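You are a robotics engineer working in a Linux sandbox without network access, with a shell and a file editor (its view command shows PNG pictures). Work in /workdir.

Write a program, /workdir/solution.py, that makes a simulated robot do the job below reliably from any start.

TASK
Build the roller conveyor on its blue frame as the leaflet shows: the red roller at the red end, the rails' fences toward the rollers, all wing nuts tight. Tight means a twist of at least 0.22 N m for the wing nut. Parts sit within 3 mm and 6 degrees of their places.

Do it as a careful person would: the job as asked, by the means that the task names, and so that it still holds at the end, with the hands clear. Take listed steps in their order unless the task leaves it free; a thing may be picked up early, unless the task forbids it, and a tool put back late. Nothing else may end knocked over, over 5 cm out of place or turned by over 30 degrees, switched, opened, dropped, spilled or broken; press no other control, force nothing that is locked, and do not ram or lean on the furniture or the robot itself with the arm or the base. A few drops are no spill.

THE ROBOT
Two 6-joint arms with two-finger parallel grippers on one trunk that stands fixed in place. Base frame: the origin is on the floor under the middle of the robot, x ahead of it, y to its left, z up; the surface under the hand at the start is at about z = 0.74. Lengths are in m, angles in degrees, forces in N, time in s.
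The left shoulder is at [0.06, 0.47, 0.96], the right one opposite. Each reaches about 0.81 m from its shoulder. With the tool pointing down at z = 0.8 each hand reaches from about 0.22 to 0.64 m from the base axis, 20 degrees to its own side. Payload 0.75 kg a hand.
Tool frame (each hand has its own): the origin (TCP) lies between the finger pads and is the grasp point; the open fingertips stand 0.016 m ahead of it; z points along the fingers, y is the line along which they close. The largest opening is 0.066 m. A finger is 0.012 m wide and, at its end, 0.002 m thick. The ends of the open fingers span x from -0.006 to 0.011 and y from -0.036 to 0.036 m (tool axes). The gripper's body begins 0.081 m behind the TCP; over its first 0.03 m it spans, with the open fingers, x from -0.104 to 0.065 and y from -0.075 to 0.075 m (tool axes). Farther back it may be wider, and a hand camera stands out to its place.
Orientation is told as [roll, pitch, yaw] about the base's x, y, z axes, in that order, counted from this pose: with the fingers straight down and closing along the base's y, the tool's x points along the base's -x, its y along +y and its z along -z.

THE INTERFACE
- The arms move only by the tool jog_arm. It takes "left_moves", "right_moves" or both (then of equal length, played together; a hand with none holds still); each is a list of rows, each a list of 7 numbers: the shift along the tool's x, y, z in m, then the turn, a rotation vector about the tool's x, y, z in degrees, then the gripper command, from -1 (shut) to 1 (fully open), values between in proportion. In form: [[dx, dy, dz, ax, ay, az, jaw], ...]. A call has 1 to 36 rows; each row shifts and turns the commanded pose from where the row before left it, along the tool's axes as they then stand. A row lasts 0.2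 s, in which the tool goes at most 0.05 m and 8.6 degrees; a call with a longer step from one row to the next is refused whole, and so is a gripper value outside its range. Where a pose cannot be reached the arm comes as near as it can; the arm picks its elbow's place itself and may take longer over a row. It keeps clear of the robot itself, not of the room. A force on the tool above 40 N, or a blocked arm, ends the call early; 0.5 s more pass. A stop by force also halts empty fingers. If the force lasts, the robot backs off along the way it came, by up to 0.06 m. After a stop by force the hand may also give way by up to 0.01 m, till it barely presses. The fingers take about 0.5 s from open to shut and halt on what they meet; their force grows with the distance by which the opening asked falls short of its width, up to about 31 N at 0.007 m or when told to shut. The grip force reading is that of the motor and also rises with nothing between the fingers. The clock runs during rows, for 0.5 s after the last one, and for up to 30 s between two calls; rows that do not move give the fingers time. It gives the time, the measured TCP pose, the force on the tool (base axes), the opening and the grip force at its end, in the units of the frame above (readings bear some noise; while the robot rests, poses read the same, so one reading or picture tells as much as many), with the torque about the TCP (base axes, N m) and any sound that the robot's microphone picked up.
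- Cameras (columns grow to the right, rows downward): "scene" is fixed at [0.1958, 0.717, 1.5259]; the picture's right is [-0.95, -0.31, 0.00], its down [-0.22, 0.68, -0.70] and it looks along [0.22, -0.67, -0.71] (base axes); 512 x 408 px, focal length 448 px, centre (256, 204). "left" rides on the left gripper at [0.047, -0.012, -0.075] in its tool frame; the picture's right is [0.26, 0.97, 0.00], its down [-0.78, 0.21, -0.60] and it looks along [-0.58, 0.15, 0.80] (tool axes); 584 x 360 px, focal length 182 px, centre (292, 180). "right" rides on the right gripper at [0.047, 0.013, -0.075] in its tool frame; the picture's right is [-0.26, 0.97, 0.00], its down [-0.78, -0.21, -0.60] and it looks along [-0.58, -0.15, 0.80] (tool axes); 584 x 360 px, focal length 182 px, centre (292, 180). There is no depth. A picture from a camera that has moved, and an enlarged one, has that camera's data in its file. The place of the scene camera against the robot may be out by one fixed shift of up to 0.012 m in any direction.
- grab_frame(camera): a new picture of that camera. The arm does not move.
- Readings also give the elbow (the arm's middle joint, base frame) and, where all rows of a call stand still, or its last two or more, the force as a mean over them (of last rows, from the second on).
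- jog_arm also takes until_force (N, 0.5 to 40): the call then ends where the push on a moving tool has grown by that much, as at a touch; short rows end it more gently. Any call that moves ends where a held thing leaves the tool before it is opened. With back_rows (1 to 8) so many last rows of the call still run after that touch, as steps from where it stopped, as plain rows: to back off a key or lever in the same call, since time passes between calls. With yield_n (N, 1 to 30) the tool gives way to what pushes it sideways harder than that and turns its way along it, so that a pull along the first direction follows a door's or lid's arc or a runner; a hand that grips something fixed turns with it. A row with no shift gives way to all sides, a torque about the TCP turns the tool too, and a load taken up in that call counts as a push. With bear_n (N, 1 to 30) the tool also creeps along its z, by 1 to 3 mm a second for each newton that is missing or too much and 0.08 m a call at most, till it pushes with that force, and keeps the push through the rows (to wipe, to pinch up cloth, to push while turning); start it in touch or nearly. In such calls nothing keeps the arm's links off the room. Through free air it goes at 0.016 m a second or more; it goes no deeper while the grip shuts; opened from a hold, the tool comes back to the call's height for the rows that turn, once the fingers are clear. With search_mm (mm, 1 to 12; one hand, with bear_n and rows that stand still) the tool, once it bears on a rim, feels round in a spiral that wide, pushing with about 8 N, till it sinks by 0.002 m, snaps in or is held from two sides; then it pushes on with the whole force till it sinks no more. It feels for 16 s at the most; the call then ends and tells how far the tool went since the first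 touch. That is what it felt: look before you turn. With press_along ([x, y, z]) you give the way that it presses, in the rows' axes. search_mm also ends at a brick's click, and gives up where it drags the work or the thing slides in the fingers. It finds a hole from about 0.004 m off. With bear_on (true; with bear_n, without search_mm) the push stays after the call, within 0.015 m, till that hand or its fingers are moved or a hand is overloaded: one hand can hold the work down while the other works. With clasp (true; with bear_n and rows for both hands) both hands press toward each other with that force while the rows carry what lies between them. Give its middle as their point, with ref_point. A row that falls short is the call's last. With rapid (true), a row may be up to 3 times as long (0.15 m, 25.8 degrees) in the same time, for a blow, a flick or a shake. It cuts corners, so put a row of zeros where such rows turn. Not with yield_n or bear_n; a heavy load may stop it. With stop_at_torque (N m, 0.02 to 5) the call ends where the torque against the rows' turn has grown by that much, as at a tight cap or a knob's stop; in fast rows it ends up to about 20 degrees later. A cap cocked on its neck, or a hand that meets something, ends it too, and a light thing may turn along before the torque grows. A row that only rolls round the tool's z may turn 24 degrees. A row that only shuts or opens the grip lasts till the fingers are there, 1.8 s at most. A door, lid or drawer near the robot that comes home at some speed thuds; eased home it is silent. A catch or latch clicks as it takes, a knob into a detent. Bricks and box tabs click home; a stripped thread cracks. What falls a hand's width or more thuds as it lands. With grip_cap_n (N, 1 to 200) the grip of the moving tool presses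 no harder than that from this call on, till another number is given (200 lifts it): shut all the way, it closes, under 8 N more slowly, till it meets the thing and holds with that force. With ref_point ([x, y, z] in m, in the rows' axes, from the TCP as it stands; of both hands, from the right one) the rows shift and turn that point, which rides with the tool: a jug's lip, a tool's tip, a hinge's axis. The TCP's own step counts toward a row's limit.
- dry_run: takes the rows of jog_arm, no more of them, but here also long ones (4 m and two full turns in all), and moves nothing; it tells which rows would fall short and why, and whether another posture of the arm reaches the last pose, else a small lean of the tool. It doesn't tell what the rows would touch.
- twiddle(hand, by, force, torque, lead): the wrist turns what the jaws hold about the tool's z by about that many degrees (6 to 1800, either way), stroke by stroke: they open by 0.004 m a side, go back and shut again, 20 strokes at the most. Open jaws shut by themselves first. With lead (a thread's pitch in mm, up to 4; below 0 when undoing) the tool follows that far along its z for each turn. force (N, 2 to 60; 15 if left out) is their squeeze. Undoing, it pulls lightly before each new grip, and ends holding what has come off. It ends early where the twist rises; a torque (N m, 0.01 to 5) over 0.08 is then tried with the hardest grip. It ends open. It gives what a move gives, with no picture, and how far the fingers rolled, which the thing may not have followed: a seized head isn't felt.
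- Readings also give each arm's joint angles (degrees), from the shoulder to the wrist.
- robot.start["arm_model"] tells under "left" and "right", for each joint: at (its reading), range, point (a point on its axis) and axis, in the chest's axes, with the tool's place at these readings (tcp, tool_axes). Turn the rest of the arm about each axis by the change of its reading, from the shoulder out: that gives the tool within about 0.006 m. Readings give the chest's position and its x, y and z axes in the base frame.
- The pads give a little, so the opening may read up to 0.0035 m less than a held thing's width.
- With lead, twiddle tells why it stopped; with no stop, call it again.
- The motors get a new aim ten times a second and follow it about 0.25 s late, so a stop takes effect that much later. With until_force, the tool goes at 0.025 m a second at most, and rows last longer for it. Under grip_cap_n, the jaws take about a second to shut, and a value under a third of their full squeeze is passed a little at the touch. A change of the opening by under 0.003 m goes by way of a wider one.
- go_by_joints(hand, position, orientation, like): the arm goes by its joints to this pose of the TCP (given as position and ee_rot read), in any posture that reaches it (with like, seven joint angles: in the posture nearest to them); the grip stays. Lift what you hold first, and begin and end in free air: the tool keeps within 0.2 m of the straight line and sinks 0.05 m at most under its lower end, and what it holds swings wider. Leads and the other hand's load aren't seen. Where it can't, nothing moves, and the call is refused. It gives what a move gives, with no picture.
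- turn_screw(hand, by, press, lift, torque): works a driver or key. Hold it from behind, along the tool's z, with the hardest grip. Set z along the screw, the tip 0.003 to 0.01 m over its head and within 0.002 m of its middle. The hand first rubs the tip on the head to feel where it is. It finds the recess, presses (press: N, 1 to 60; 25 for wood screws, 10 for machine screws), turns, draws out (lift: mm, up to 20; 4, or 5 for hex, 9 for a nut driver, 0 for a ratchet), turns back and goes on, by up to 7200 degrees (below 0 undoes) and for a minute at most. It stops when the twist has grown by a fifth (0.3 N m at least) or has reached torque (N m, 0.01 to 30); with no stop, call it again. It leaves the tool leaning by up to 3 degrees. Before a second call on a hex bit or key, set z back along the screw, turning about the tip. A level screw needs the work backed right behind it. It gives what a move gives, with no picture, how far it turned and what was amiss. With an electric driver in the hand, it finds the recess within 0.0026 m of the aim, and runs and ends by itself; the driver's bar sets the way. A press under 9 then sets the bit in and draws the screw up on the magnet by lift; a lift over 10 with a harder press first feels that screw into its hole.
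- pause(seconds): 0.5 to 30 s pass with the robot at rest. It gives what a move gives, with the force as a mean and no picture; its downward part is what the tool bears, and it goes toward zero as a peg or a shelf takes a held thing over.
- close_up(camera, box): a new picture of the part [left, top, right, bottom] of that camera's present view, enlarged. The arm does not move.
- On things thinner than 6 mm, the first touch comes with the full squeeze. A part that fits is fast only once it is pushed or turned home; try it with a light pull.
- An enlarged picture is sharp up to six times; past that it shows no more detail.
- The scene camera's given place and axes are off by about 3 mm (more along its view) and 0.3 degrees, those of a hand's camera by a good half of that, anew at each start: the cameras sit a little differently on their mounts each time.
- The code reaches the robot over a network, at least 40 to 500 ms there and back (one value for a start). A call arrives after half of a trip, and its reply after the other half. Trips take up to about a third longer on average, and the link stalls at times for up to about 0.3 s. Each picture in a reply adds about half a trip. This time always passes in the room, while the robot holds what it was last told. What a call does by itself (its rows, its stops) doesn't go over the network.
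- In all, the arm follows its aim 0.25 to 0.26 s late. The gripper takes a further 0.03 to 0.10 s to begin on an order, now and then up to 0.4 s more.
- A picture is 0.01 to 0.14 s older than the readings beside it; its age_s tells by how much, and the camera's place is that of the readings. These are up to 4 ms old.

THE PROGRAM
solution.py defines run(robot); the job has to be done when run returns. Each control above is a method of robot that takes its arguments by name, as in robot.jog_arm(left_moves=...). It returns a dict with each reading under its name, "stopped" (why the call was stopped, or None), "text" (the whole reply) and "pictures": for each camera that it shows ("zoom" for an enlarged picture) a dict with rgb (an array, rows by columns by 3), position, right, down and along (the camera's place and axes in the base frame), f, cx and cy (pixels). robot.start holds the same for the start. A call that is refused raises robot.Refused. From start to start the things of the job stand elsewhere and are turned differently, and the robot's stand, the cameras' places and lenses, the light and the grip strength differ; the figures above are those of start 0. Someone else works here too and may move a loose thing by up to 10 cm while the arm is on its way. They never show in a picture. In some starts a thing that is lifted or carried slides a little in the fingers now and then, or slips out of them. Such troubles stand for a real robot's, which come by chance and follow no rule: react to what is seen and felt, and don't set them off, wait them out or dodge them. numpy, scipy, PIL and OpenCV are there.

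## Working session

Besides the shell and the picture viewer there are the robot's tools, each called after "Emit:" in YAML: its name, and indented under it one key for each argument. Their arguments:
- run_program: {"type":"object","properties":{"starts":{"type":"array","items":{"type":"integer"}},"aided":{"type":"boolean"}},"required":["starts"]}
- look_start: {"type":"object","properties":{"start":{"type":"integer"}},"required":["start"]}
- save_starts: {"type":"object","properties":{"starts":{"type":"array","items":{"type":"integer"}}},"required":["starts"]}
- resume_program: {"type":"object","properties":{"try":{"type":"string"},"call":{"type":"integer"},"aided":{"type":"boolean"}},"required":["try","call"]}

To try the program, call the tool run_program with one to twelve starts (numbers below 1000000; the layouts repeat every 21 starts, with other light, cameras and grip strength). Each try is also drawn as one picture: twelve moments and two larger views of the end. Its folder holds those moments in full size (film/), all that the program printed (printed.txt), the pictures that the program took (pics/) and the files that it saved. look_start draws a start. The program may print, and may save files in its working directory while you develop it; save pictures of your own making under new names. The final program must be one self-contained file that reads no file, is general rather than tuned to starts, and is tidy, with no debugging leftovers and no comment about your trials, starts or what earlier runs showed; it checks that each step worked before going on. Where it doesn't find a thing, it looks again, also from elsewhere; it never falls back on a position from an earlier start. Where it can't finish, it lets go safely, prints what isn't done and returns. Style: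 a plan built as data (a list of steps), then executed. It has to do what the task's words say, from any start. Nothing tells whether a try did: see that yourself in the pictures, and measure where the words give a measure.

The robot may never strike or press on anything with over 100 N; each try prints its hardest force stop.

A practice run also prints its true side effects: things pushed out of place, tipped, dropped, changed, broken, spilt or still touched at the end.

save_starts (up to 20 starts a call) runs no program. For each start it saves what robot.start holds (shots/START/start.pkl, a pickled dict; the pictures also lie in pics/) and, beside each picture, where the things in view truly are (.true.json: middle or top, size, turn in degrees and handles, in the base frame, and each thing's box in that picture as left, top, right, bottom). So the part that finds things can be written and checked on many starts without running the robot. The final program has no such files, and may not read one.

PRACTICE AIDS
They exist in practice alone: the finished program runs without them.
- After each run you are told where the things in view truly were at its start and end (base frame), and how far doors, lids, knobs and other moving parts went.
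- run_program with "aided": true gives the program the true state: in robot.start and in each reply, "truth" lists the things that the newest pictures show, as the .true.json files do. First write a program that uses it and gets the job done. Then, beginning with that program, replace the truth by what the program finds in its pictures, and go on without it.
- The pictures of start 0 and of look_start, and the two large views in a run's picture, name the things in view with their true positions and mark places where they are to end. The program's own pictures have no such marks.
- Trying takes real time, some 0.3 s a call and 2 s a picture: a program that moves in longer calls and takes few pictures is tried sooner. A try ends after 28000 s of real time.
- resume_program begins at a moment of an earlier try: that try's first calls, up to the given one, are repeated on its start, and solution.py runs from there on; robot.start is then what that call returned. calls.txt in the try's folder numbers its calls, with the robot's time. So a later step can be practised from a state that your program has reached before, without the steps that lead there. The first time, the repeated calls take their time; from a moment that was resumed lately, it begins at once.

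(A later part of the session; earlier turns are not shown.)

```bash
cd /workdir && cat src/h_*.py src/i_*.py
```

```text
# ---------------------------------------------------------------- choosing grips and routes

# One carry by one arm. hold: the tool's pose in the thing's axes; goal: the thing's pose at the end.
Leg = namedtuple("Leg", "cost arm grip hold goal", defaults=[np.inf] + [None] * 4)
FINGER_ROOM = 12.0
RAIL_BERTH = Shape(RAIL.shape.solids + [box(about(0, 25), about(10.5, 16), (0, 30))], 30)
TRUNK = np.array(box((TRUNK_FRONT - 40, TRUNK_FRONT), range(-600, 601, 30), [TRUNK_TOP]))


def cheapest(bounds, evaluate, limit=None):
    """Works choices out in the order of their costs' lower bounds; returns the result whose first item is least."""
    best = Leg()
    for flat in np.argsort(bounds, axis=None)[:limit]:
        if bounds.flat[flat] >= best[0] - 0.02:
            break
        best = min(best, evaluate(*np.unravel_index(flat, bounds.shape)), key=lambda result: result[0])
    return best


def crowding(tool, opening, obstacles):
    """What it costs that the hand comes near other things: infinite if it would touch them."""
    hand = [(PALM, tool)] + [(shape, tool @ pose(y=side * opening / 2)) for side, shape in zip(BOTH, FINGERS)]
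    gap = np.inf
    for shape, T in hand:
        margin = 4 * (shape is PALM)
        if apply(T, shape.corners)[:, 2].min() < margin:
            return np.inf
        near = obstacles[norm(obstacles - apply(T, shape.middle)) < shape.radius + 12]
        if len(near):
            gap = min(gap, shape.distance(apply(inv(T), near)).min() - margin)
    return ramp(gap, 7, 1) if gap > 1 else np.inf


class Planner(Scout):
    """Works out which arm takes a thing, by which grip and by way of which place."""

    def __init__(self, robot):
        super().__init__(robot)
        self.random, self.variety = np.random.default_rng(0), 0.0

    def obstacles(self, but):
        others = [thing for thing in self.known(but) if thing.parent is not but]
        return np.vstack([TRUNK, self.leaflet] + [apply(thing.world(), thing.shape.outposts) for thing in others])

    def strains(self, arm, poses, twins, holds):
        """The strain of holding a thing at these poses, by pose, twin and hold."""
        tools = (np.array(poses)[:, None] @ np.array(twins))[:, :, None] @ np.array(holds)
        strains, downward = np.full(tools.shape[:3], np.inf), tools[..., 2, 2] < -0.55
        if downward.any():
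            strains[downward] = arm.strain(tools[downward])
        return strains

    def holds(self, thing, place, obstacles, fitting):
        """The good ways to hold a thing at a place."""
        twins, legs = thing.kind.twins, []
        for arm, grip in product(self.arms, thing.kind.grips):
            if grip.fitting or not fitting:
                costs = self.strains(arm, [place], twins, [grip.T]).ravel() + grip.cost
                costs += self.variety * self.random.random(len(twins))
                legs.append(cheapest(costs, lambda t: Leg(
                    costs[t] + crowding(place @ twins[t] @ grip.T, grip.span + FINGER_ROOM, obstacles), arm, grip, twins[t] @ grip.T)))
        least = min(leg.cost for leg in legs)
        return [leg for leg in legs if leg.cost < least + 3]

    def route(self, thing, goals, extra=0.0, fitting=False, onward=None):
        """The best carry to one of the goals, each with an extra cost; taking it on from there by one of the onward holds counts too."""
        obstacles, twins = self.obstacles(thing), thing.kind.twins
        ends = [self.holds(thing, thing.T, obstacles, fitting)]
        if onward is not None:
            ends.append(onward)
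        if not len(goals) or not all(ends):
            return Leg()
        extra = extra + self.variety * self.random.random(len(goals))
        bounds = [np.dstack([leg.cost + self.strains(leg.arm, goals, twins, [leg.grip.T]) for leg in legs]) for legs in ends]

        def carry(end, g):
            def by(t, k):
                leg = ends[end][k]
                tool = goals[g] @ twins[t] @ leg.grip.T
                cost = bounds[end][g, t, k] + crowding(tool, leg.grip.span + FINGER_ROOM, obstacles)
                return leg._replace(cost=cost, goal=tool @ inv(leg.hold))
            return cheapest(bounds[end][g], by)

        def to(g):
            legs = [carry(end, g) for end in range(len(ends))]
            return legs[0]._replace(cost=extra[g] + sum(leg.cost for leg in legs))
        return cheapest(extra + sum(bound.min((1, 2)) for bound in bounds), to, 400)

    def zone(self, xs, half_y):
        """The map's cells in a rectangle that is given in the frame's axes."""
        return fill(footprint([]), [(apply(self.frame.T, box(xs, about(0, half_y), [0]))[:, :2] - MAP_CORNER) / CELL])

    def lying_in(self, zone):
        return [thing for thing in self.known(self.frame) if not thing.parent
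                and (zone & footprint([(RAIL_BERTH if thing.kind is RAIL else thing.shape, thing.T)])).any()]

    def spots(self, thing, barred=0, tilt=pose()):
        """Poses in which a thing has room on the bare table."""
        yaws, margin, step = ([90], 9, (4, 1)) if thing.kind is RAIL else (range(0, 180, 30), 16, (6, 6))
        if tilt[2, 2] < 1:
            yaws = range(0, 360, 45)
        taken = self.cradle | barred | footprint([(other.shape, other.world()) for other in self.known(thing)])
        half, found = int((norm(thing.shape.corners).max() + margin) / CELL) + 2, []
        for yaw in yaws:
            turn = rz(yaw * DEG) @ lying(thing.shape, tilt)
            outlines = [apply(turn, solid)[:, :2] / CELL + half for solid in thing.shape.solids]
            stamp = fill(np.zeros((2 * half + 1,) * 2, np.uint8), outlines, margin / CELL)
            room = cv2.erode(self.table & ~taken, stamp, borderValue=0) & (MAP_POINTS[..., 0] < 660)
            found += [pose(*place) @ turn for place in MAP_POINTS[::step[0], ::step[1]][room[::step[0], ::step[1]] > 0]]
        return np.reshape(found, (-1, 4, 4))

    def relay(self, thing, onward, barred=0):
        """A carry to a spot from which one of these holds can take the thing on; its cost is that of the whole way."""
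        spots = self.spots(thing, barred)
        return self.route(thing, spots, norm(spots[:, :3, 3] - thing.T[:3, 3]) / 1500, onward=onward)

    def park(self, thing, barred=0, drift=(0, 0)):
        """A carry to an easy spot nearby, where the thing is set down as upright as one grip allows."""
        for tilt in (pose(), rx(35 * DEG), rx(np.pi / 2), ry(np.pi / 2)):
            if tilt[2, 2] > thing.T[2, 2] - 0.1:
                spots = self.spots(thing, barred, tilt)
                way = spots[:, :2, 3] - thing.T[:2, 3]
                remote = ramp(np.min([norm(spots[:, :2, 3] - arm.shoulder[:2]) for arm in self.arms], 0), 530, 680)
                leg = self.route(thing, spots, norm(way) / 300 + 6 * remote - way @ drift)
                if leg.arm:
                    return leg
        return Leg()

    def clearing(self, distance):
        """Where to park the things that are in the way if the frame slides that far; None if it cannot be done."""
        low, high = min(distance, 0) - FRAME_HALF_X, max(distance, 0) + FRAME_HALF_X
        over_edge = self.frame.T[0, 3] + low < MAP_POINTS[self.table > 0][:, 0].min() + 5
        if distance and (over_edge or (self.zone((low, high), FRAME_HALF_Y + 3) & self.cradle).any()):
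            return None
        in_the_way = self.lying_in(self.zone((low - 12 * (distance < 0), high + 12 * (distance > 0)), FRAME_HALF_Y + 6 * (distance != 0)))
        starts = {thing: thing.T for thing in sorted(in_the_way, key=lambda thing: (thing.kind is RAIL, -thing.T[0, 3] * distance))}
        for aside in (0, 1, -1):
            moves = []
            for thing in starts:
                leg = self.park(thing, self.zone((low - 6, high + 6), FRAME_HALF_Y + 6), (thing.kind is RAIL) * np.array([-0.1, aside / 150]))
                if not leg.arm:
                    break
                moves.append((thing, leg.goal))
                thing.T = leg.goal
            for thing, T in starts.items():
                thing.T = T
            if len(moves) == len(starts):
                return moves
        return None


# ---------------------------------------------------------------- handling

EMPTY = 1.0
HOVER = 42.0
SLIDE_IN_HAND = np.array([0.4, 0.15, 0.4, 0.6, 1.2, 0.6])
NUT_PITCH, PAST_WINGS = 1.5, 46.0
TIGHT = 0.48  # N m as read; the reading holds up to about 0.15 N m of the joints' own friction


class Handler(Planner):
    """Picks things up, sets them down and fits them."""

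    def lose(self, thing):
        thing.known = False
        raise Trouble(f"the {thing.kind.name} is not where it was thought to be")

    def reach_round(self, thing, leg, opening):
        """Brings the open fingers round a thing."""
        arm = leg.arm
        self.travel(arm, raised(thing.world() @ leg.hold, HOVER), opening)
        if not self.look(arm, thing):
            self.lose(thing)
        arm.settle(raised(thing.world() @ leg.hold, HOVER), FINGERTIP, (2.5, 2.5, 15))
        arm.line(raised(thing.world() @ leg.hold, 1))
        self.look(arm, thing, 0)
        arm.settle(thing.world() @ leg.hold, FINGERTIP, (1, 1, 1.5))

    def close_on(self, thing, leg):
        if not leg.arm:
            raise Trouble(f"the {thing.kind.name} cannot be gripped")
        self.reach_round(thing, leg, leg.grip.span + FINGER_ROOM)
        leg.arm.grip(0)
        LOG(1, 'gripped', leg.arm.opening, leg.arm.reply[leg.arm.name + '_finger_force'])  #DEV
        if not max(EMPTY, leg.grip.width - 3.5) < leg.arm.opening < leg.grip.span + 1.5:
            leg.arm.release(leg.grip.span + FINGER_ROOM)
            self.lose(thing)

    def see_hold(self, arm, thing):
        """Sees how the thing lies in the fingers now."""
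        if arm.opening < EMPTY:
            raise Trouble(f"the {thing.kind.name} has slipped out")
        return self.look(arm, thing, SLIDE_IN_HAND, 8 * SLIDE_IN_HAND)

    def check_hold(self, arm, thing):
        if not self.see_hold(arm, thing):
            raise Trouble(f"the {thing.kind.name} is not seen in the fingers")

    def pick(self, thing, leg):
        LOG(0, 'pick', thing.kind.name, thing.world()[:3, 3].round(), leg.arm and (leg.arm.name + ' cost %.2f lean %.0f w %.0f to %s' % (leg.cost, np.arccos(-(thing.world() @ leg.hold)[2, 2]) / DEG, leg.grip.width, leg.goal[:3, 3].round())))  #DEV
        self.close_on(thing, leg)
        thing.origin = thing.world()
        thing.hand_over(leg.arm.tool, inv(leg.hold), (1, 0, 1, 0, 1, 0), (0.6, 0.4, 1, 2, 3, 1.5))
        self.belief.blur(thing, variances((0, 0, 0, 0, 0, leg.grip.spin)))
        leg.arm.line(raised(leg.arm.tool.world(), 30))
        self.see_hold(leg.arm, thing)

    def let_go(self, arm, thing, parent, ideal, free, spread):
        thing.hand_over(parent, ideal, free, spread)
        arm.release(arm.opening + FINGER_ROOM)
        arm.line(raised(arm.tool.world(), HOVER))
        if not self.look(arm, thing):
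            self.lose(thing)

    def set_down(self, arm, thing, goal):
        self.travel(arm, raised(goal @ inv(thing.T), 35))
        self.see_hold(arm, thing)
        arm.line(raised(goal @ inv(thing.T), 3))
        arm.inch(UP * (goal[2, 3] - thing.world()[2, 3] - 2.5), touching=True)
        self.let_go(arm, thing, None, goal, (1, 1, 0, 0, 0, 1), on_table(1.5, 2))

    def shift(self, thing, leg):
        self.pick(thing, leg)
        self.set_down(leg.arm, thing, leg.goal)

    def lower_into(self, arm, thing, seat):
        """Lines the held thing up over a place in the frame and lowers it till it bears there."""
        def goal(height):
            return raised(self.frame.T @ seat, thing.kind.entry + height) @ inv(thing.T)

        def miss():
            return (self.frame.T @ seat - thing.world())[:3, 3]

        self.travel(arm, goal(16))
        for _ in range(5):
            for height, within in ((9, (1.5, 1.5, 4)), (4.5, (0.5, 0.5, 3))):
                self.check_hold(arm, thing)
                if not self.look(arm, self.frame) and height == 9:
                    arm.line(goal(120))
                    if not self.look(arm, self.frame):
                        self.lose(self.frame)
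                    arm.line(goal(height))
                if norm(between(arm.tool.world(), goal(0))[3:]) > 0.7 * DEG:
                    arm.line(goal(height))
                arm.settle(goal(height), thing.T[:3, 3], within)
            for _ in range(8):
                before = miss()
                arm.inch(np.maximum(before - 4 * UP, -8), touching=True)
                LOG(1, 'down', miss(), between(arm.tool.world(), goal(0))[3:] / DEG, arm.reply[arm.name + '_ft_force'])  #DEV
                if miss()[2] - before[2] < 1:
                    break
            self.check_hold(arm, thing)
            if miss()[2] > -min(4, thing.kind.entry / 2):
                return
            LOG(0, 'BLOCKED', miss())  #DEV
            arm.line(raised(arm.tool.world(), thing.kind.entry + 9 + miss()[2]))
        raise Trouble(f"the {thing.kind.name} does not go in")

    def insert(self, thing, leg):
        seat = self.nearest_seat(thing.kind, leg.goal)
        self.lower_into(leg.arm, thing, seat)
        self.let_go(leg.arm, thing, self.frame, seat, (0, 0, 1, 0, 0, 0), (1, 1, 2, 2, 2, 2))
        LOG(0, 'fitted', thing.kind.name, between(seat, thing.T) / [1, 1, 1, DEG, DEG, DEG])  #DEV
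        if not self.confirm_seat(thing):
            self.lose(thing)

    def start_nut(self, nut, leg):
        """Sets the held nut on its stud, turns it onto the thread and tries it with a light pull."""
        arm, top = leg.arm, self.nearest_seat(NUT, leg.goal)
        top = raised(top, STUD_TOP - NUT.entry - NUT_Z)
        self.lower_into(arm, nut, top @ rz(arm.solve(self.frame.T @ top @ inv(nut.T))[5] + 145 * DEG))
        arm.roll(290 * DEG)
        self.check_hold(arm, nut)
        height = nut.world()[2, 3]
        arm.inch(3 * UP, touching=True)
        LOG(0, 'started', (inv(self.frame.T) @ nut.world() - top)[:3, 3], 'rose', nut.world()[2, 3] - height, arm.reply[arm.name + '_ft_force'], 'in tool', nut.T[:3, 3])  #DEV
        if nut.world()[2, 3] > max(height + 1.5, top[2, 3] + 1):
            raise Trouble("the wing nut has not taken the thread")
        nut.hand_over(self.frame, top, (0, 0, 1, 0, 0, 1), (0.1, 0.1, 1, 0.5, 0.5, 6))
        arm.release(PAST_WINGS)

    def tighten(self, nut):
        """Runs a nut down by half turns, with the fingers on its hub between the wings, and pulls it tight."""
        def grips_of(arm):
            holds = [twin @ NUT_GRIP.T for twin in NUT.twins]
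            return min(holds, key=lambda hold: abs(arm.solve(nut.world() @ hold)[5] + 70 * DEG))

        arm = min(self.arms, key=lambda arm: arm.strain(nut.world() @ grips_of(arm)) - 2 * (arm in self.out))
        if norm(arm.tool.world()[:3, 3] - nut.world()[:3, 3]) > 30:
            self.reach_round(nut, Leg(0, arm, NUT_GRIP, grips_of(arm)), PAST_WINGS)
        for stroke in range(36):
            arm.roll(arm.solve(nut.world() @ grips_of(arm))[5] - arm.q[5], 23)
            self.see_nut(arm, nut, stroke % 3 == 0)
            arm.settle(nut.world() @ grips_of(arm), FINGERTIP * UP, (1.1, 1.1, 1.5))
            arm.grip(0)
            if not 12 < arm.opening < 19:
                arm.release(PAST_WINGS)
                self.lose(nut)
            before = arm.q[5]
            tight = arm.roll(min(np.pi, 150 * DEG - before), stop_at_torque=0.2) and self.pull_tight(arm)
            nut.T = raised(nut.T, (before - arm.q[5]) / (2 * np.pi) * NUT_PITCH) @ rz(before - arm.q[5] + 15 * DEG * tight)
            LOG(1, 'stroke', nut.T[2, 3], arm.twist(), arm.opening, arm.reply[arm.name + '_ft_force'])  #DEV
            arm.release(PAST_WINGS)
            if tight:
                self.see_nut(arm, nut, True)
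                arm.line(raised(arm.tool.world(), HOVER))
                LOG(0, 'tight', stroke, nut.T[2, 3])  #DEV
                if nut.T[2, 3] < NUT_Z + 2.7:
                    return
                raise Trouble("the wing nut is stiff before it is down")
        raise Trouble("the wing nut does not get tight")

    def see_nut(self, arm, nut, with_frame):
        """Sees how far the nut has got, and where the frame has crept to meanwhile."""
        self.frame.loosen(on_table(1.5, 0.4))
        if with_frame:
            self.look(arm, self.frame)
        if not self.look(arm, nut, (0.1, 0.1, 0.5, 0, 0, 6), (2, 2, 2, 0, 0, 25)):
            self.lose(nut)

    def pull_tight(self, arm):
        """Turns on in small steps; tells whether the twist has stood above the mark twice running."""
        twists = [0]
        for _ in range(16):
            if min(twists[-2:]) > TIGHT or arm.q[5] > JOINT_MAX[5]:
                break
            arm.roll((0.7 if twists[-1] > TIGHT else 2.5) * DEG)
            twists.append(arm.twist())
        LOG(0, 'twists', np.array(twists))  #DEV
        return min(twists[-2:]) > TIGHT

    def slide_frame(self, distance):
        """Slides the frame over the table along its own x, in short pulls that make up for the arm's give and
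        do not bear down on it."""
        frame = self.frame
        frame.kind = FRAME_WITH_RAILS if all(map(self.occupant, RAIL_SEATS)) else FRAME
        leg = self.route(frame, [frame.T @ pose(x=distance)])
        self.close_on(frame, leg)
        arm, start, way = leg.arm, leg.arm.tool.world(), frame.T[:3, 0] * np.sign(distance)
        LOG(0, 'slide', distance, arm.name, leg.cost)  #DEV

        def gone():
            return apply(arm.tool.world(), FINGERTIP) - apply(start, FINGERTIP)

        try:
            for _ in range(int(abs(distance) / 4) + 20):
                if gone() @ way > abs(distance) - 3:
                    break
                twisted = (start[:3, :3] @ between(start, arm.tool.world())[3:])[2]
                ahead = way * min(gone() @ way + 7, abs(distance) + 1)
                arm.shift_aim([ahead - gone() + 0.4 * arm.force()[2] * UP], -0.7 * twisted)
                LOG(1, 'slid', gone(), arm.reply[arm.name + '_ft_force'], between(start, arm.tool.world())[3:] / DEG, arm.opening)  #DEV
            else:
                raise Trouble("the frame does not slide")
        finally:
            frame.put(None, pose(*gone()[:2]) @ frame.T, on_table(3, 2))
            arm.release(leg.grip.span + FINGER_ROOM)
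            arm.line(raised(arm.tool.world(), 60))
        self.overview(arm)
        if not frame.known:
            self.lose(frame)
        LOG(0, 'frame at', between(pose(), frame.T) / [1, 1, 1, DEG, DEG, DEG])  #DEV

    def empty_hands(self):
        """Puts what is held back where it came from."""
        for arm, thing in product(self.arms, self.known()):
            if thing.parent is arm.tool and arm.opening < EMPTY:
                thing.put(None, thing.world(), 0)
                thing.known = False
                arm.grip(FINGER_ROOM)
            elif thing.parent is arm.tool:
                self.set_down(arm, thing, thing.origin)
```

```bash
cd /workdir && cat src/j_*.py dev/harness.py dev/whole.py dev/dry.py
```

```text
# ---------------------------------------------------------------- the job

RELAY_COST = 1.3


class Builder(Handler):
    """The steps of the job."""

    def slide_clear(self, distance, moves):
        if moves is None:
            raise Trouble("the frame's way cannot be cleared")
        for thing, spot in moves:
            self.shift(thing, self.route(thing, [spot]))
        if distance:
            self.slide_frame(distance)

    def draw_near(self, seats, later=()):
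        """Slides the frame toward the robot till these seats and the parts behind it are in reach, and, if that is
        cheap, the later seats too."""
        distances = np.arange(0, -201, -8)

        def strain(seat):
            places = [self.frame.T @ pose(x=x + 6 * (x < 0)) @ seat.T for x in distances]
            holds = [grip.T for grip in seat.kind.grips if grip.fitting]
            return np.min([self.strains(arm, places, seat.kind.twins, holds) for arm in self.arms], (0, 2, 3))

        def worst(group):
            return np.max([strain(seat) for seat in group], 0, initial=0)

        def hemmed_in(thing):
            around = [np.vstack([self.leaflet, apply(self.frame.T @ pose(x=x + 12 * (x < 0)), FRAME.shape.outposts)]) for x in distances]
            return [min([8] + [leg.cost for leg in self.holds(thing, thing.T, obstacles, False)]) for obstacles in around]

        def with_clearing(k):
            moves = self.clearing(distances[k])
            return Leg() if moves is None else (costs[k] + 0.15 * len(moves), (distances[k], moves))
        costs = worst(seats) + np.minimum(worst(later), 0.8) - distances / 400 + 0.4 * (distances < 0)
        for thing in self.lying_in(self.zone((FRAME_HALF_X, 400), FRAME_HALF_Y + 30)):
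            costs += hemmed_in(thing)
        choice = cheapest(costs, with_clearing)[1]
        if choice is None:
            raise Trouble("the frame cannot be brought within reach")
        LOG(0, 'draw', choice[0], 'strain', worst(seats)[distances == choice[0]], (worst(later) + 0 * distances)[distances == choice[0]], [(t.kind.name, t.T[:2, 3].round(), T[:2, 3].round()) for t, T in choice[1]])  #DEV
        self.slide_clear(*choice)

    def loose(self, kind):
        return [thing for thing in self.known() if thing.kind is kind and not thing.parent]

    def ready(self, seat):
        """Brings the handiest loose part for a seat to where one hand can take it and fit it."""
        for _ in range(5):
            goal = self.frame.T @ seat.T
            inside = [thing for thing in self.lying_in(self.zone(about(0, FRAME_HALF_X), FRAME_HALF_Y)) if thing.kind is seat.kind]
            legs = {thing: self.route(thing, [goal], fitting=True) for thing in inside or self.loose(seat.kind)}
            thing = min(legs, key=lambda thing: (legs[thing].cost, norm(thing.T[:3, 3] - goal[:3, 3])))
            onward = self.holds(thing, goal, self.obstacles(thing), True)
            leg = self.relay(thing, onward) if legs[thing].cost > RELAY_COST else Leg()
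            if legs[thing].cost < leg.cost + RELAY_COST:
                return thing, legs[thing]
            if onward and not leg.arm:
                leg = self.park(thing)
            if leg.arm:
                self.shift(thing, leg)
            else:
                self.draw_near([seat])
        raise Trouble(f"no {seat.kind.name} can be brought to its place")

    def pass_over(self, thing, arm):
        """Gets a part to where that arm can take it for fitting, out of the frame's way if there is room."""
        lane = self.zone((-400, FRAME_HALF_X), FRAME_HALF_Y + 6)
        onward = [Leg(0, arm, grip, grip.T) for grip in thing.kind.grips if grip.fitting]
        for _ in range(5):
            at_hand = any(leg.arm is arm for leg in self.holds(thing, thing.T, self.obstacles(thing), True))
            aside = thing not in self.lying_in(lane)
            leg = Leg() if at_hand and aside else self.relay(thing, onward, lane)
            if at_hand and not leg.arm:
                return
            if aside and leg.cost > 2 * RELAY_COST:
                leg = self.relay(thing, onward)
            self.shift(thing, leg if leg.arm else self.park(thing))
        raise Trouble(f"the {thing.kind.name} cannot be passed to the {arm.name} hand")

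    def share_out(self):
        """Passes parts from hand to hand while the frame's inside, which both hands reach, is still free."""
        right, left = self.arms
        for nut in sorted(self.loose(NUT), key=lambda nut: norm(nut.T[:2, 3] - right.shoulder[:2]))[len(RED_END_NUTS):]:
            self.pass_over(nut, left)
        for roller in self.loose(RED_ROLLER):
            if self.route(roller, [self.frame.T @ RED_SEAT.T], fitting=True).cost > 2.5 + self.variety:
                self.pass_over(roller, right)
        self.slide_clear(0, self.clearing(0))

    def fit(self, seat):
        if not self.occupant(seat):
            thing, leg = self.ready(seat)
            self.pick(thing, leg)
            SAVE(self, 'held')  #DEV
            (self.start_nut if seat.kind is NUT else self.insert)(thing, leg)

    def fasten(self, seat):
        self.fit(seat)
        self.tighten(self.occupant(seat))

    def push_back(self):
        for _ in range(3):
            distance = apply(inv(self.frame.T), self.home)[0]
            if abs(distance) < 20:
                return
            self.slide_clear(distance, self.clearing(distance))
        raise Trouble("the frame is not back in its place")

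    def stand_clear(self):
        for arm in self.out:
            self.withdraw(arm)

    def carry_out(self, step, attempts):
        """Tries a step till it works, with more varied grips and places each time. Tells whether it did."""
        for attempt in range(attempts):
            self.variety = 0.5 * max(0, attempt - 1)
            LOG(0, 'STEP', [s is step for s in PLAN + WIND_UP].index(True), step.text, attempt)  #DEV
            try:
                if attempt:
                    self.empty_hands()
                    if self.frame.known:
                        self.overview(self.out[0])
                    self.find_all()
                step.action(self, *step.arguments)
                SAVE(self, [s is step for s in PLAN + WIND_UP].index(True))  #DEV
                return True
            except (Trouble, self.robot.Refused) as trouble:
                print(f"Trying to {step.text}: {trouble}.")
                LOG(0, 'TROUBLE', trouble)  #DEV
        return False


Step = namedtuple("Step", "text action arguments", defaults=[()])
PLAN = [
    Step("find the frame and the parts", Builder.survey),
    Step("bring the frame within reach", Builder.draw_near, (SEATS[:-4], SEATS[-4:])),
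    *[Step("set a saddle bush into its notch", Builder.fit, [seat]) for seat in BUSH_SEATS],
    Step("lay the other parts ready for the hands that will fit them", Builder.share_out),
    *[Step("lay a steel roller into its bushes", Builder.fit, [seat]) for seat in STEEL_SEATS],
    Step("lay the red roller in at the red end", Builder.fit, [RED_SEAT]),
    *[Step("put a guide rail over its studs", Builder.fit, [seat]) for seat in RAIL_SEATS],
    Step("bring the blue end within reach", Builder.draw_near, [BLUE_END_NUTS]),
    *[Step("screw a wing nut tight at the blue end", Builder.fasten, [seat]) for seat in BLUE_END_NUTS],
    Step("bring the red end within reach", Builder.draw_near, [RED_END_NUTS]),
    *[Step("screw a wing nut tight at the red end", Builder.fasten, [seat]) for seat in RED_END_NUTS],
    Step("slide the conveyor back to where the frame stood", Builder.push_back),
    Step("take the hands away", Builder.stand_clear),
]
WIND_UP = [Step("put down what is held", Builder.empty_hands), *PLAN[-2:]]
ATTEMPTS = 8


def run(robot):
    builder = Builder(robot)
    for done, step in enumerate(PLAN):
        if not builder.carry_out(step, ATTEMPTS):
            for last in WIND_UP:
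                builder.carry_out(last, 1)
            print("Not done: " + "; ".join(rest.text for rest in PLAN[done:-2] or [step]) + ".")
            return
    print("The conveyor is built.")
"""dev only: logging hooks, state snapshots"""
import os,sys,pickle,builtins,time,io
import numpy as np,cv2
cv2.setNumThreads(1)
import conv
from conv import *
from rec import Rec
np.set_printoptions(precision=2,suppress=True,linewidth=250)
class G:rec=None;f=None;level=0
def LOG(level,*a):
    s=' '.join('%.2f'%x if isinstance(x,(float,np.floating)) else str(np.array(x,float)) if isinstance(x,tuple) else str(x) for x in a)
    if G.rec:print(f'{level} {G.rec.n} {G.rec.__dict__.get("clock",0):.0f}s','  '*level+s,file=G.f,flush=True)
    elif level<=G.level:print('  '*level+s)
SHAPES={k.name:k.shape for k in KIT};SHAPES.update(f0=FINGERS[0],f1=FINGERS[1])
def sname(s):return next(k for k,v in SHAPES.items() if v is s)
def NOTE(_kind,**kw):
    if 'blockers' in kw:kw['blockers']=[(sname(s),T) for s,T in kw['blockers']]
    if G.rec:G.rec.put((_kind,G.rec.n,kw,None))
def SEEN(b,arm,node,expected,cov,seen):
    d=between(expected,seen.T);n=sname(node.shape)
    LOG(1,'see',n,'q',float(seen.quality),'sh',float(seen.share),'chi %.0f'%(d@np.linalg.solve(cov,d)),d[:3].round(1),(d[3:]/DEG).round(1))
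    NOTE('fit',tag=n,kind=n,T=seen.T,T0=expected,quality=seen.quality,blockers=b.blockers(arm,node,*[t for t in b.known() if t.parent is node]),held=node.parent is arm.tool)
builtins.LOG,builtins.NOTE,builtins.SEEN=LOG,NOTE,SEEN
def ids():return {**{'k'+k.name:k for k in KIT},'kFR':FRAME_WITH_RAILS,**{'s'+k:v for k,v in SHAPES.items()}}
def save(obj,name):
    rev={id(v):k for k,v in ids().items()}
    class P(pickle.Pickler):
        def persistent_id(s,o):return 'robot' if isinstance(o,Rec) else rev.get(id(o))
    with open(name,'wb') as f:P(f).dump(obj)
def restore(name):
    class U(pickle.Unpickler):
        def persistent_load(s,k):return G.rec if k=='robot' else ids()[k]
    return U(open(name,'rb')).load()
def begin(robot):
    G.rec=Rec(robot);G.f=open('log.txt','w');return G.rec
def SAVE(b,tag):
    if G.rec:save(b,f'state_{tag}.pkl');LOG(0,'STATE',tag,time.strftime('%T'))
builtins.SAVE=SAVE
def SAVE(b,tag):
    if G.rec:save(b,f'state_{tag}.pkl' if tag!='held' else f'state_held{G.rec.n}.pkl');LOG(0,'STATE',tag,time.strftime('%T'))
builtins.SAVE=SAVE
def steps(b,first=0,last=99,attempts=4):
    try:
        for k,step in list(enumerate(PLAN))[first:last]:
            if os.path.exists('/workdir/STOP') or os.path.exists('STOP'):print('stopped at',k);return
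            if not b.carry_out(step,attempts):print('gave up at',k,step.text);return
    finally:
        SAVE(b,'end');import resource;r=resource.getrusage(resource.RUSAGE_SELF);print('cpu %.0f s, %.0f MB'%(r.ru_utime,r.ru_maxrss/1024))
import os;os.environ['OMP_NUM_THREADS']=os.environ['OPENBLAS_NUM_THREADS']='1'
import sys;sys.path.insert(0,'/workdir/dev')
from harness import *
def run(robot):
    steps(Builder(begin(robot)))
"""dry.py [-v] N|RUN ... : plans the whole job offline on synthetic layouts"""
import sys;sys.path.insert(0,'/workdir/dev')
from mapview import *
FR=[(511,69),(520,80),(510,80),(520,70),(530,90),(530,-30),(510,-30),(510,-20),(461,170),(510,-40),(520,-40),(510,60),(570,-30),(520,-50),(500,-30),(520,-20),(510,110),(520,110),(510,80),(560,20)]
ims=[]
class Dry(Builder):
    random=np.random.default_rng(0);variety=0
    def occupant(s,seat):return None
    def pick(s,thing,leg):
        if not leg.arm:raise Trouble('no grip %s %s'%(thing.kind.name,thing.T[:2,3]))
        l=[round(np.arccos(-(thing.T@leg.hold)[2,2])/DEG),round(np.arccos(-(leg.goal@leg.hold)[2,2])/DEG)]
        LOG(0,'pick',thing.kind.name,thing.T[:2,3].round(),leg.arm.name,leg.cost,'lean',l,'w',leg.grip.width,leg.grip.cost,'to',leg.goal[:2,3].round())
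        s.txt+=f' {thing.kind.name.split()[-1][:2]}{leg.arm.name[0].upper()}{l[0]}'+(f'/{l[1]}' if l[0]!=l[1] else '')+'!'*(leg.grip.cost>1)
    def shift(s,thing,leg):s.pick(thing,leg);thing.T=leg.goal;s.txt+='*'
    def insert(s,thing,leg):thing.parent,thing.T=s.frame,inv(s.frame.T)@leg.goal
    start_nut=insert
    def tighten(s,t):pass
    def slide_frame(s,d):
        if any(t.kind is RAIL and t.parent for t in s.things):s.frame.kind=FRAME_WITH_RAILS
        leg=s.route(s.frame,[s.frame.T@pose(x=d)])
        s.frame.T=s.frame.T@pose(x=d);s.txt+=f' <{d:.0f} c{leg.cost:.1f}>'
        if not s.shown:ims.append(cv2.resize(mapimg(s),None,fx=.55,fy=.55,interpolation=cv2.INTER_AREA));s.shown=1
def synth(n):
    b=restore('/workdir/runs/012_start0/state_survey.pkl');x,y=FR[n];b.frame.T=pose(x,y);rng=np.random.default_rng(n)
    for t in b.things[1:]:t.known=False
    K={'saddle bush':BUSH,'steel roller':STEEL_ROLLER,'brake roller':RED_ROLLER,'guide rail':RAIL,'wing nut':NUT}
    for t in truth(n):
        k=K[t['name']];th=b.missing(k)[0];th.known=True
        th.T=pose(*np.array(t['centre'][:2])*1000)@rz((t['yaw']+(180 if k is RAIL else 90 if 'roller' in k.name else 0))*DEG)@k.rests[0]
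    for th in b.missing(RED_ROLLER):
        R=sorted([t for t in b.known() if t.kind is STEEL_ROLLER],key=lambda t:t.T[0,3]);th.T=(R[0].T+R[1].T)/2;th.known=True
    for th in b.missing(NUT):
        while 1:
            p=np.array([x+rng.uniform(-220,140),y+rng.uniform(-420,-190)])
            if min(t.shape.distance(apply(inv(t.T),[[*p,5]]))[0] for t in b.known())>38:break
        th.T=pose(*p)@rz(rng.uniform(0,3.14));th.known=True
    P=MAP_POINTS-[x,y]
    b.table=np.uint8((P[...,0]>-264)&(P[...,1]>-440)&~((P[...,0]>max([135]+[t.T[0,3]-x+25 for t in b.known() if abs(t.T[1,3]-y)<235]))&(abs(P[...,1])<215)))
    return b
if __name__=='__main__':
  G.level=0 if '-v' in sys.argv else -1
  for r in [a for a in sys.argv[1:] if a!='-v']:
    b=synth(int(r)) if r.isdigit() else restore(f'/workdir/runs/{r}/state_survey.pkl');b.__class__=Dry;b.chart();t=time.time();b.txt='';b.shown=0;b.home=b.frame.T[:3,3]
    try:
        for st in PLAN[1:-1]:st.action(b,*st.arguments)
    except Trouble as e:b.txt+=f' TROUBLE {e}'
    print(r,'%.0fs'%(time.time()-t),b.txt,flush=True)
  if ims:sheet(ims,'/tmp/dry%s.png'%sys.argv[-1],cols=7)
```

View /workdir/start0/pics/000_scene.png

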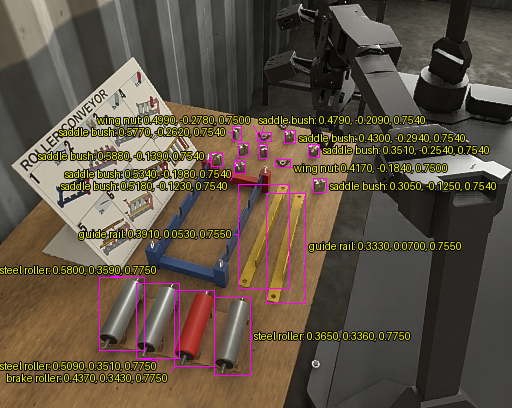

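```bash
cd /workdir && ls runs | tail -30; ls runs/022_start1; cat lg.sh tr.sh; cat dev/ed.py; cat dev/endw.py; cat dev/rec.py; du -sh runs; df -h /workdir | tail -1
```

```text
013_start0
014_start0
015_start0
016_start8
017_start8
018_start8
019_start8
020_start0
020_start8
020_start9
021_start0
021_start14
021_start16
021_start19
021_start2
021_start6
021_start7
021_start8
022_start1
022_start10
022_start11
022_start12
022_start13
022_start15
022_start17
022_start18
022_start29
022_start3
022_start4
022_start5
calls.pkl
calls.txt
film
film.png
log.txt
pics
printed.txt
solution.py
state_0.pkl
state_1.pkl
state_10.pkl
state_11.pkl
state_12.pkl
state_13.pkl
state_14.pkl
state_15.pkl
state_16.pkl
state_17.pkl
state_18.pkl
state_19.pkl
state_2.pkl
state_20.pkl
state_21.pkl
state_22.pkl
state_23.pkl
state_24.pkl
state_3.pkl
state_4.pkl
state_5.pkl
state_6.pkl
state_7.pkl
state_8.pkl
state_9.pkl
state_end.pkl
state_held1007.pkl
state_held1035.pkl
state_held1136.pkl
state_held1243.pkl
state_held1383.pkl
state_held195.pkl
state_held227.pkl
state_held260.pkl
state_held292.pkl
state_held351.pkl
state_held404.pkl
state_held467.pkl
state_held522.pkl
state_held649.pkl
state_held681.pkl
state_held713.pkl
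state_held746.pkl
state_held798.pkl
state_held904.pkl
#!/bin/sh
# lg.sh RUN first last [regex]
grep -v STATE /workdir/runs/$1/log.txt | awk -v a=${2:-0} -v b=${3:-99999} '$2>=a && $2<=b' | grep -E "^0${4:+|$4}" | grep -v "STEP.* 0$" | sed 's/np.float64//g;s/  */ /g;s/saddle //;s/guide //g;s/wing //g;s/array//g;s/\[ /[/g;s/\. / /g;s/\.\]/]/g'| cut -c3-${W:-150}
#!/bin/sh
# tr.sh RUN [regex] : context of each trouble
./lg.sh $1 0 99999 "see|identify|gripped|stroke" | grep -E -B${B:-3} -A${A:-4} "TROUBLE.*${2:-not where}" | grep -v -E "STEP|see frame" | cut -c1-125
def sub(f,*pairs):
    import glob
    f=glob.glob('/workdir/src/'+f+'_*.py')[0] if len(f)==1 else f
    s=open(f).read()
    for a,b in zip(pairs[::2],pairs[1::2]):
        assert a in s,(f,a);s=s.replace(a,b)
    open(f,'w').write(s)
def span(f,a,b,new):
    import glob
    f=glob.glob('/workdir/src/'+f+'_*.py')[0]
    s=open(f).read();i=s.index(a);j=s.index(b,i+1) if b else len(s)
    open(f,'w').write(s[:i]+new+s[j:])
import sys;sys.path.insert(0,'/workdir/dev')
from show import *
import collections
R=collections.defaultdict(list)
for run in sys.argv[1:]:
    L=load(run);pics={e[1]:e for e in L if e[0] in('grab_frame','close_up')}
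    for e in L:
        if e[0]=='fit' and ('rail' in e[2]['kind'] or 'roller' in e[2]['kind']) and e[2]['quality']>.5:
            n=e[1];k=e[2];p=Picture(picture(run,pics[n]));sh=SHAPES[k['kind']];T=k['T'];bl=[(SHAPES[s],T) for s,T in k['blockers']]
            i,pl,share=p.outline(sh,T,bl);px,nr,J=p.project(sh,T,i);off,f=p.edges(px,nr,1,2);tol=0.7+0.1*p.f/apply(T,sh.points[i])[:,2]
            ok=f&(abs(off)<tol);w=pl*(abs(sh.along[i,0])<.8)
            R[(k['kind'],'id' if 'identify' in k['tag'] else 'held' if k.get('held') else 'free')].append((k['quality'],(w@ok)/(w.sum()+1e-9),w.sum(),run[4:],n))
for key,v in sorted(R.items()):
    a=np.array([x[:3] for x in v]);sm=(a[:,1]*a[:,2]+4*a[:,0])/(a[:,2]+4)
    print(key,len(v),'q',np.percentile(a[:,0],[2,10,50]),'end',np.percentile(sm,[2,10,50]),'n',np.percentile(a[:,2],[2,10,50,90]))
    print('    ',[(round(float(v[j][0]),2),round(float(sm[j]),2),round(float(v[j][2])),v[j][3][5:],v[j][4]) for j in [j for j in np.argsort(sm) if v[j][3][5:] not in ("3","13") or "roller" in key[0]][:8]])
"""dev only: records calls, replays logs"""
import pickle, glob, os, time, numpy as np
from PIL import Image
class Rec:
    def __init__(s,robot):
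        s.robot=robot;s.start=robot.start;s.Refused=robot.Refused;s.n=0;s.f=open('calls.pkl','wb')
        s.put(('start',0,{},robot.start))
    def put(s,e):pickle.dump(e,s.f);s.f.flush()
    def note(s,kind,**kw):s.put((kind,s.n,kw,None))
    def __getattr__(s,name):
        if name.startswith('__'):raise AttributeError(name)
        def call(**kw):
            r=getattr(s.robot,name)(**kw);s.n+=1
            if 'clock' in r:s.clock=r['clock']
            lean={k:v for k,v in r.items() if k!='pictures'}
            lean['pictures']={c:{k:v for k,v in p.items() if k!='rgb'} for c,p in (r.get('pictures') or {}).items()}
            s.put((name,s.n,kw,lean));return r
        return call
def load(run):
    L=[];f=open(f'/workdir/runs/{run}/calls.pkl','rb')
    while 1:
        try:L.append(pickle.load(f))
        except Exception:return L
def rgb(run,n):
    if run not in _idx:
        fs=sorted(glob.glob(f'/workdir/runs/{run}/pics/*.png'),key=lambda f:int(os.path.basename(f).split('_')[0]))
        ns=[e[1] for e in load(run) if e[0] in('grab_frame','close_up')]
        _idx[run]=dict(zip(ns[::-1],fs[::-1]))
    return np.array(Image.open(_idx[run][n]).convert('RGB'))
_idx={}
def picture(run,e):
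    return {**list(e[3]['pictures'].values())[0],'rgb':rgb(run,e[1])}
def sheet(ims,out='/tmp/m.png',cols=3):
    h=max(i.shape[0] for i in ims);w=max(i.shape[1] for i in ims);cols=min(cols,len(ims))
    W=np.zeros((h*-(-len(ims)//cols),w*cols,3),np.uint8)
    for k,im in enumerate(ims):W[k//cols*h:k//cols*h+im.shape[0],k%cols*w:k%cols*w+im.shape[1]]=im
    Image.fromarray(W).save(out)
8.8G	runs
/dev/vda        252G   11G   71G  13% /
```

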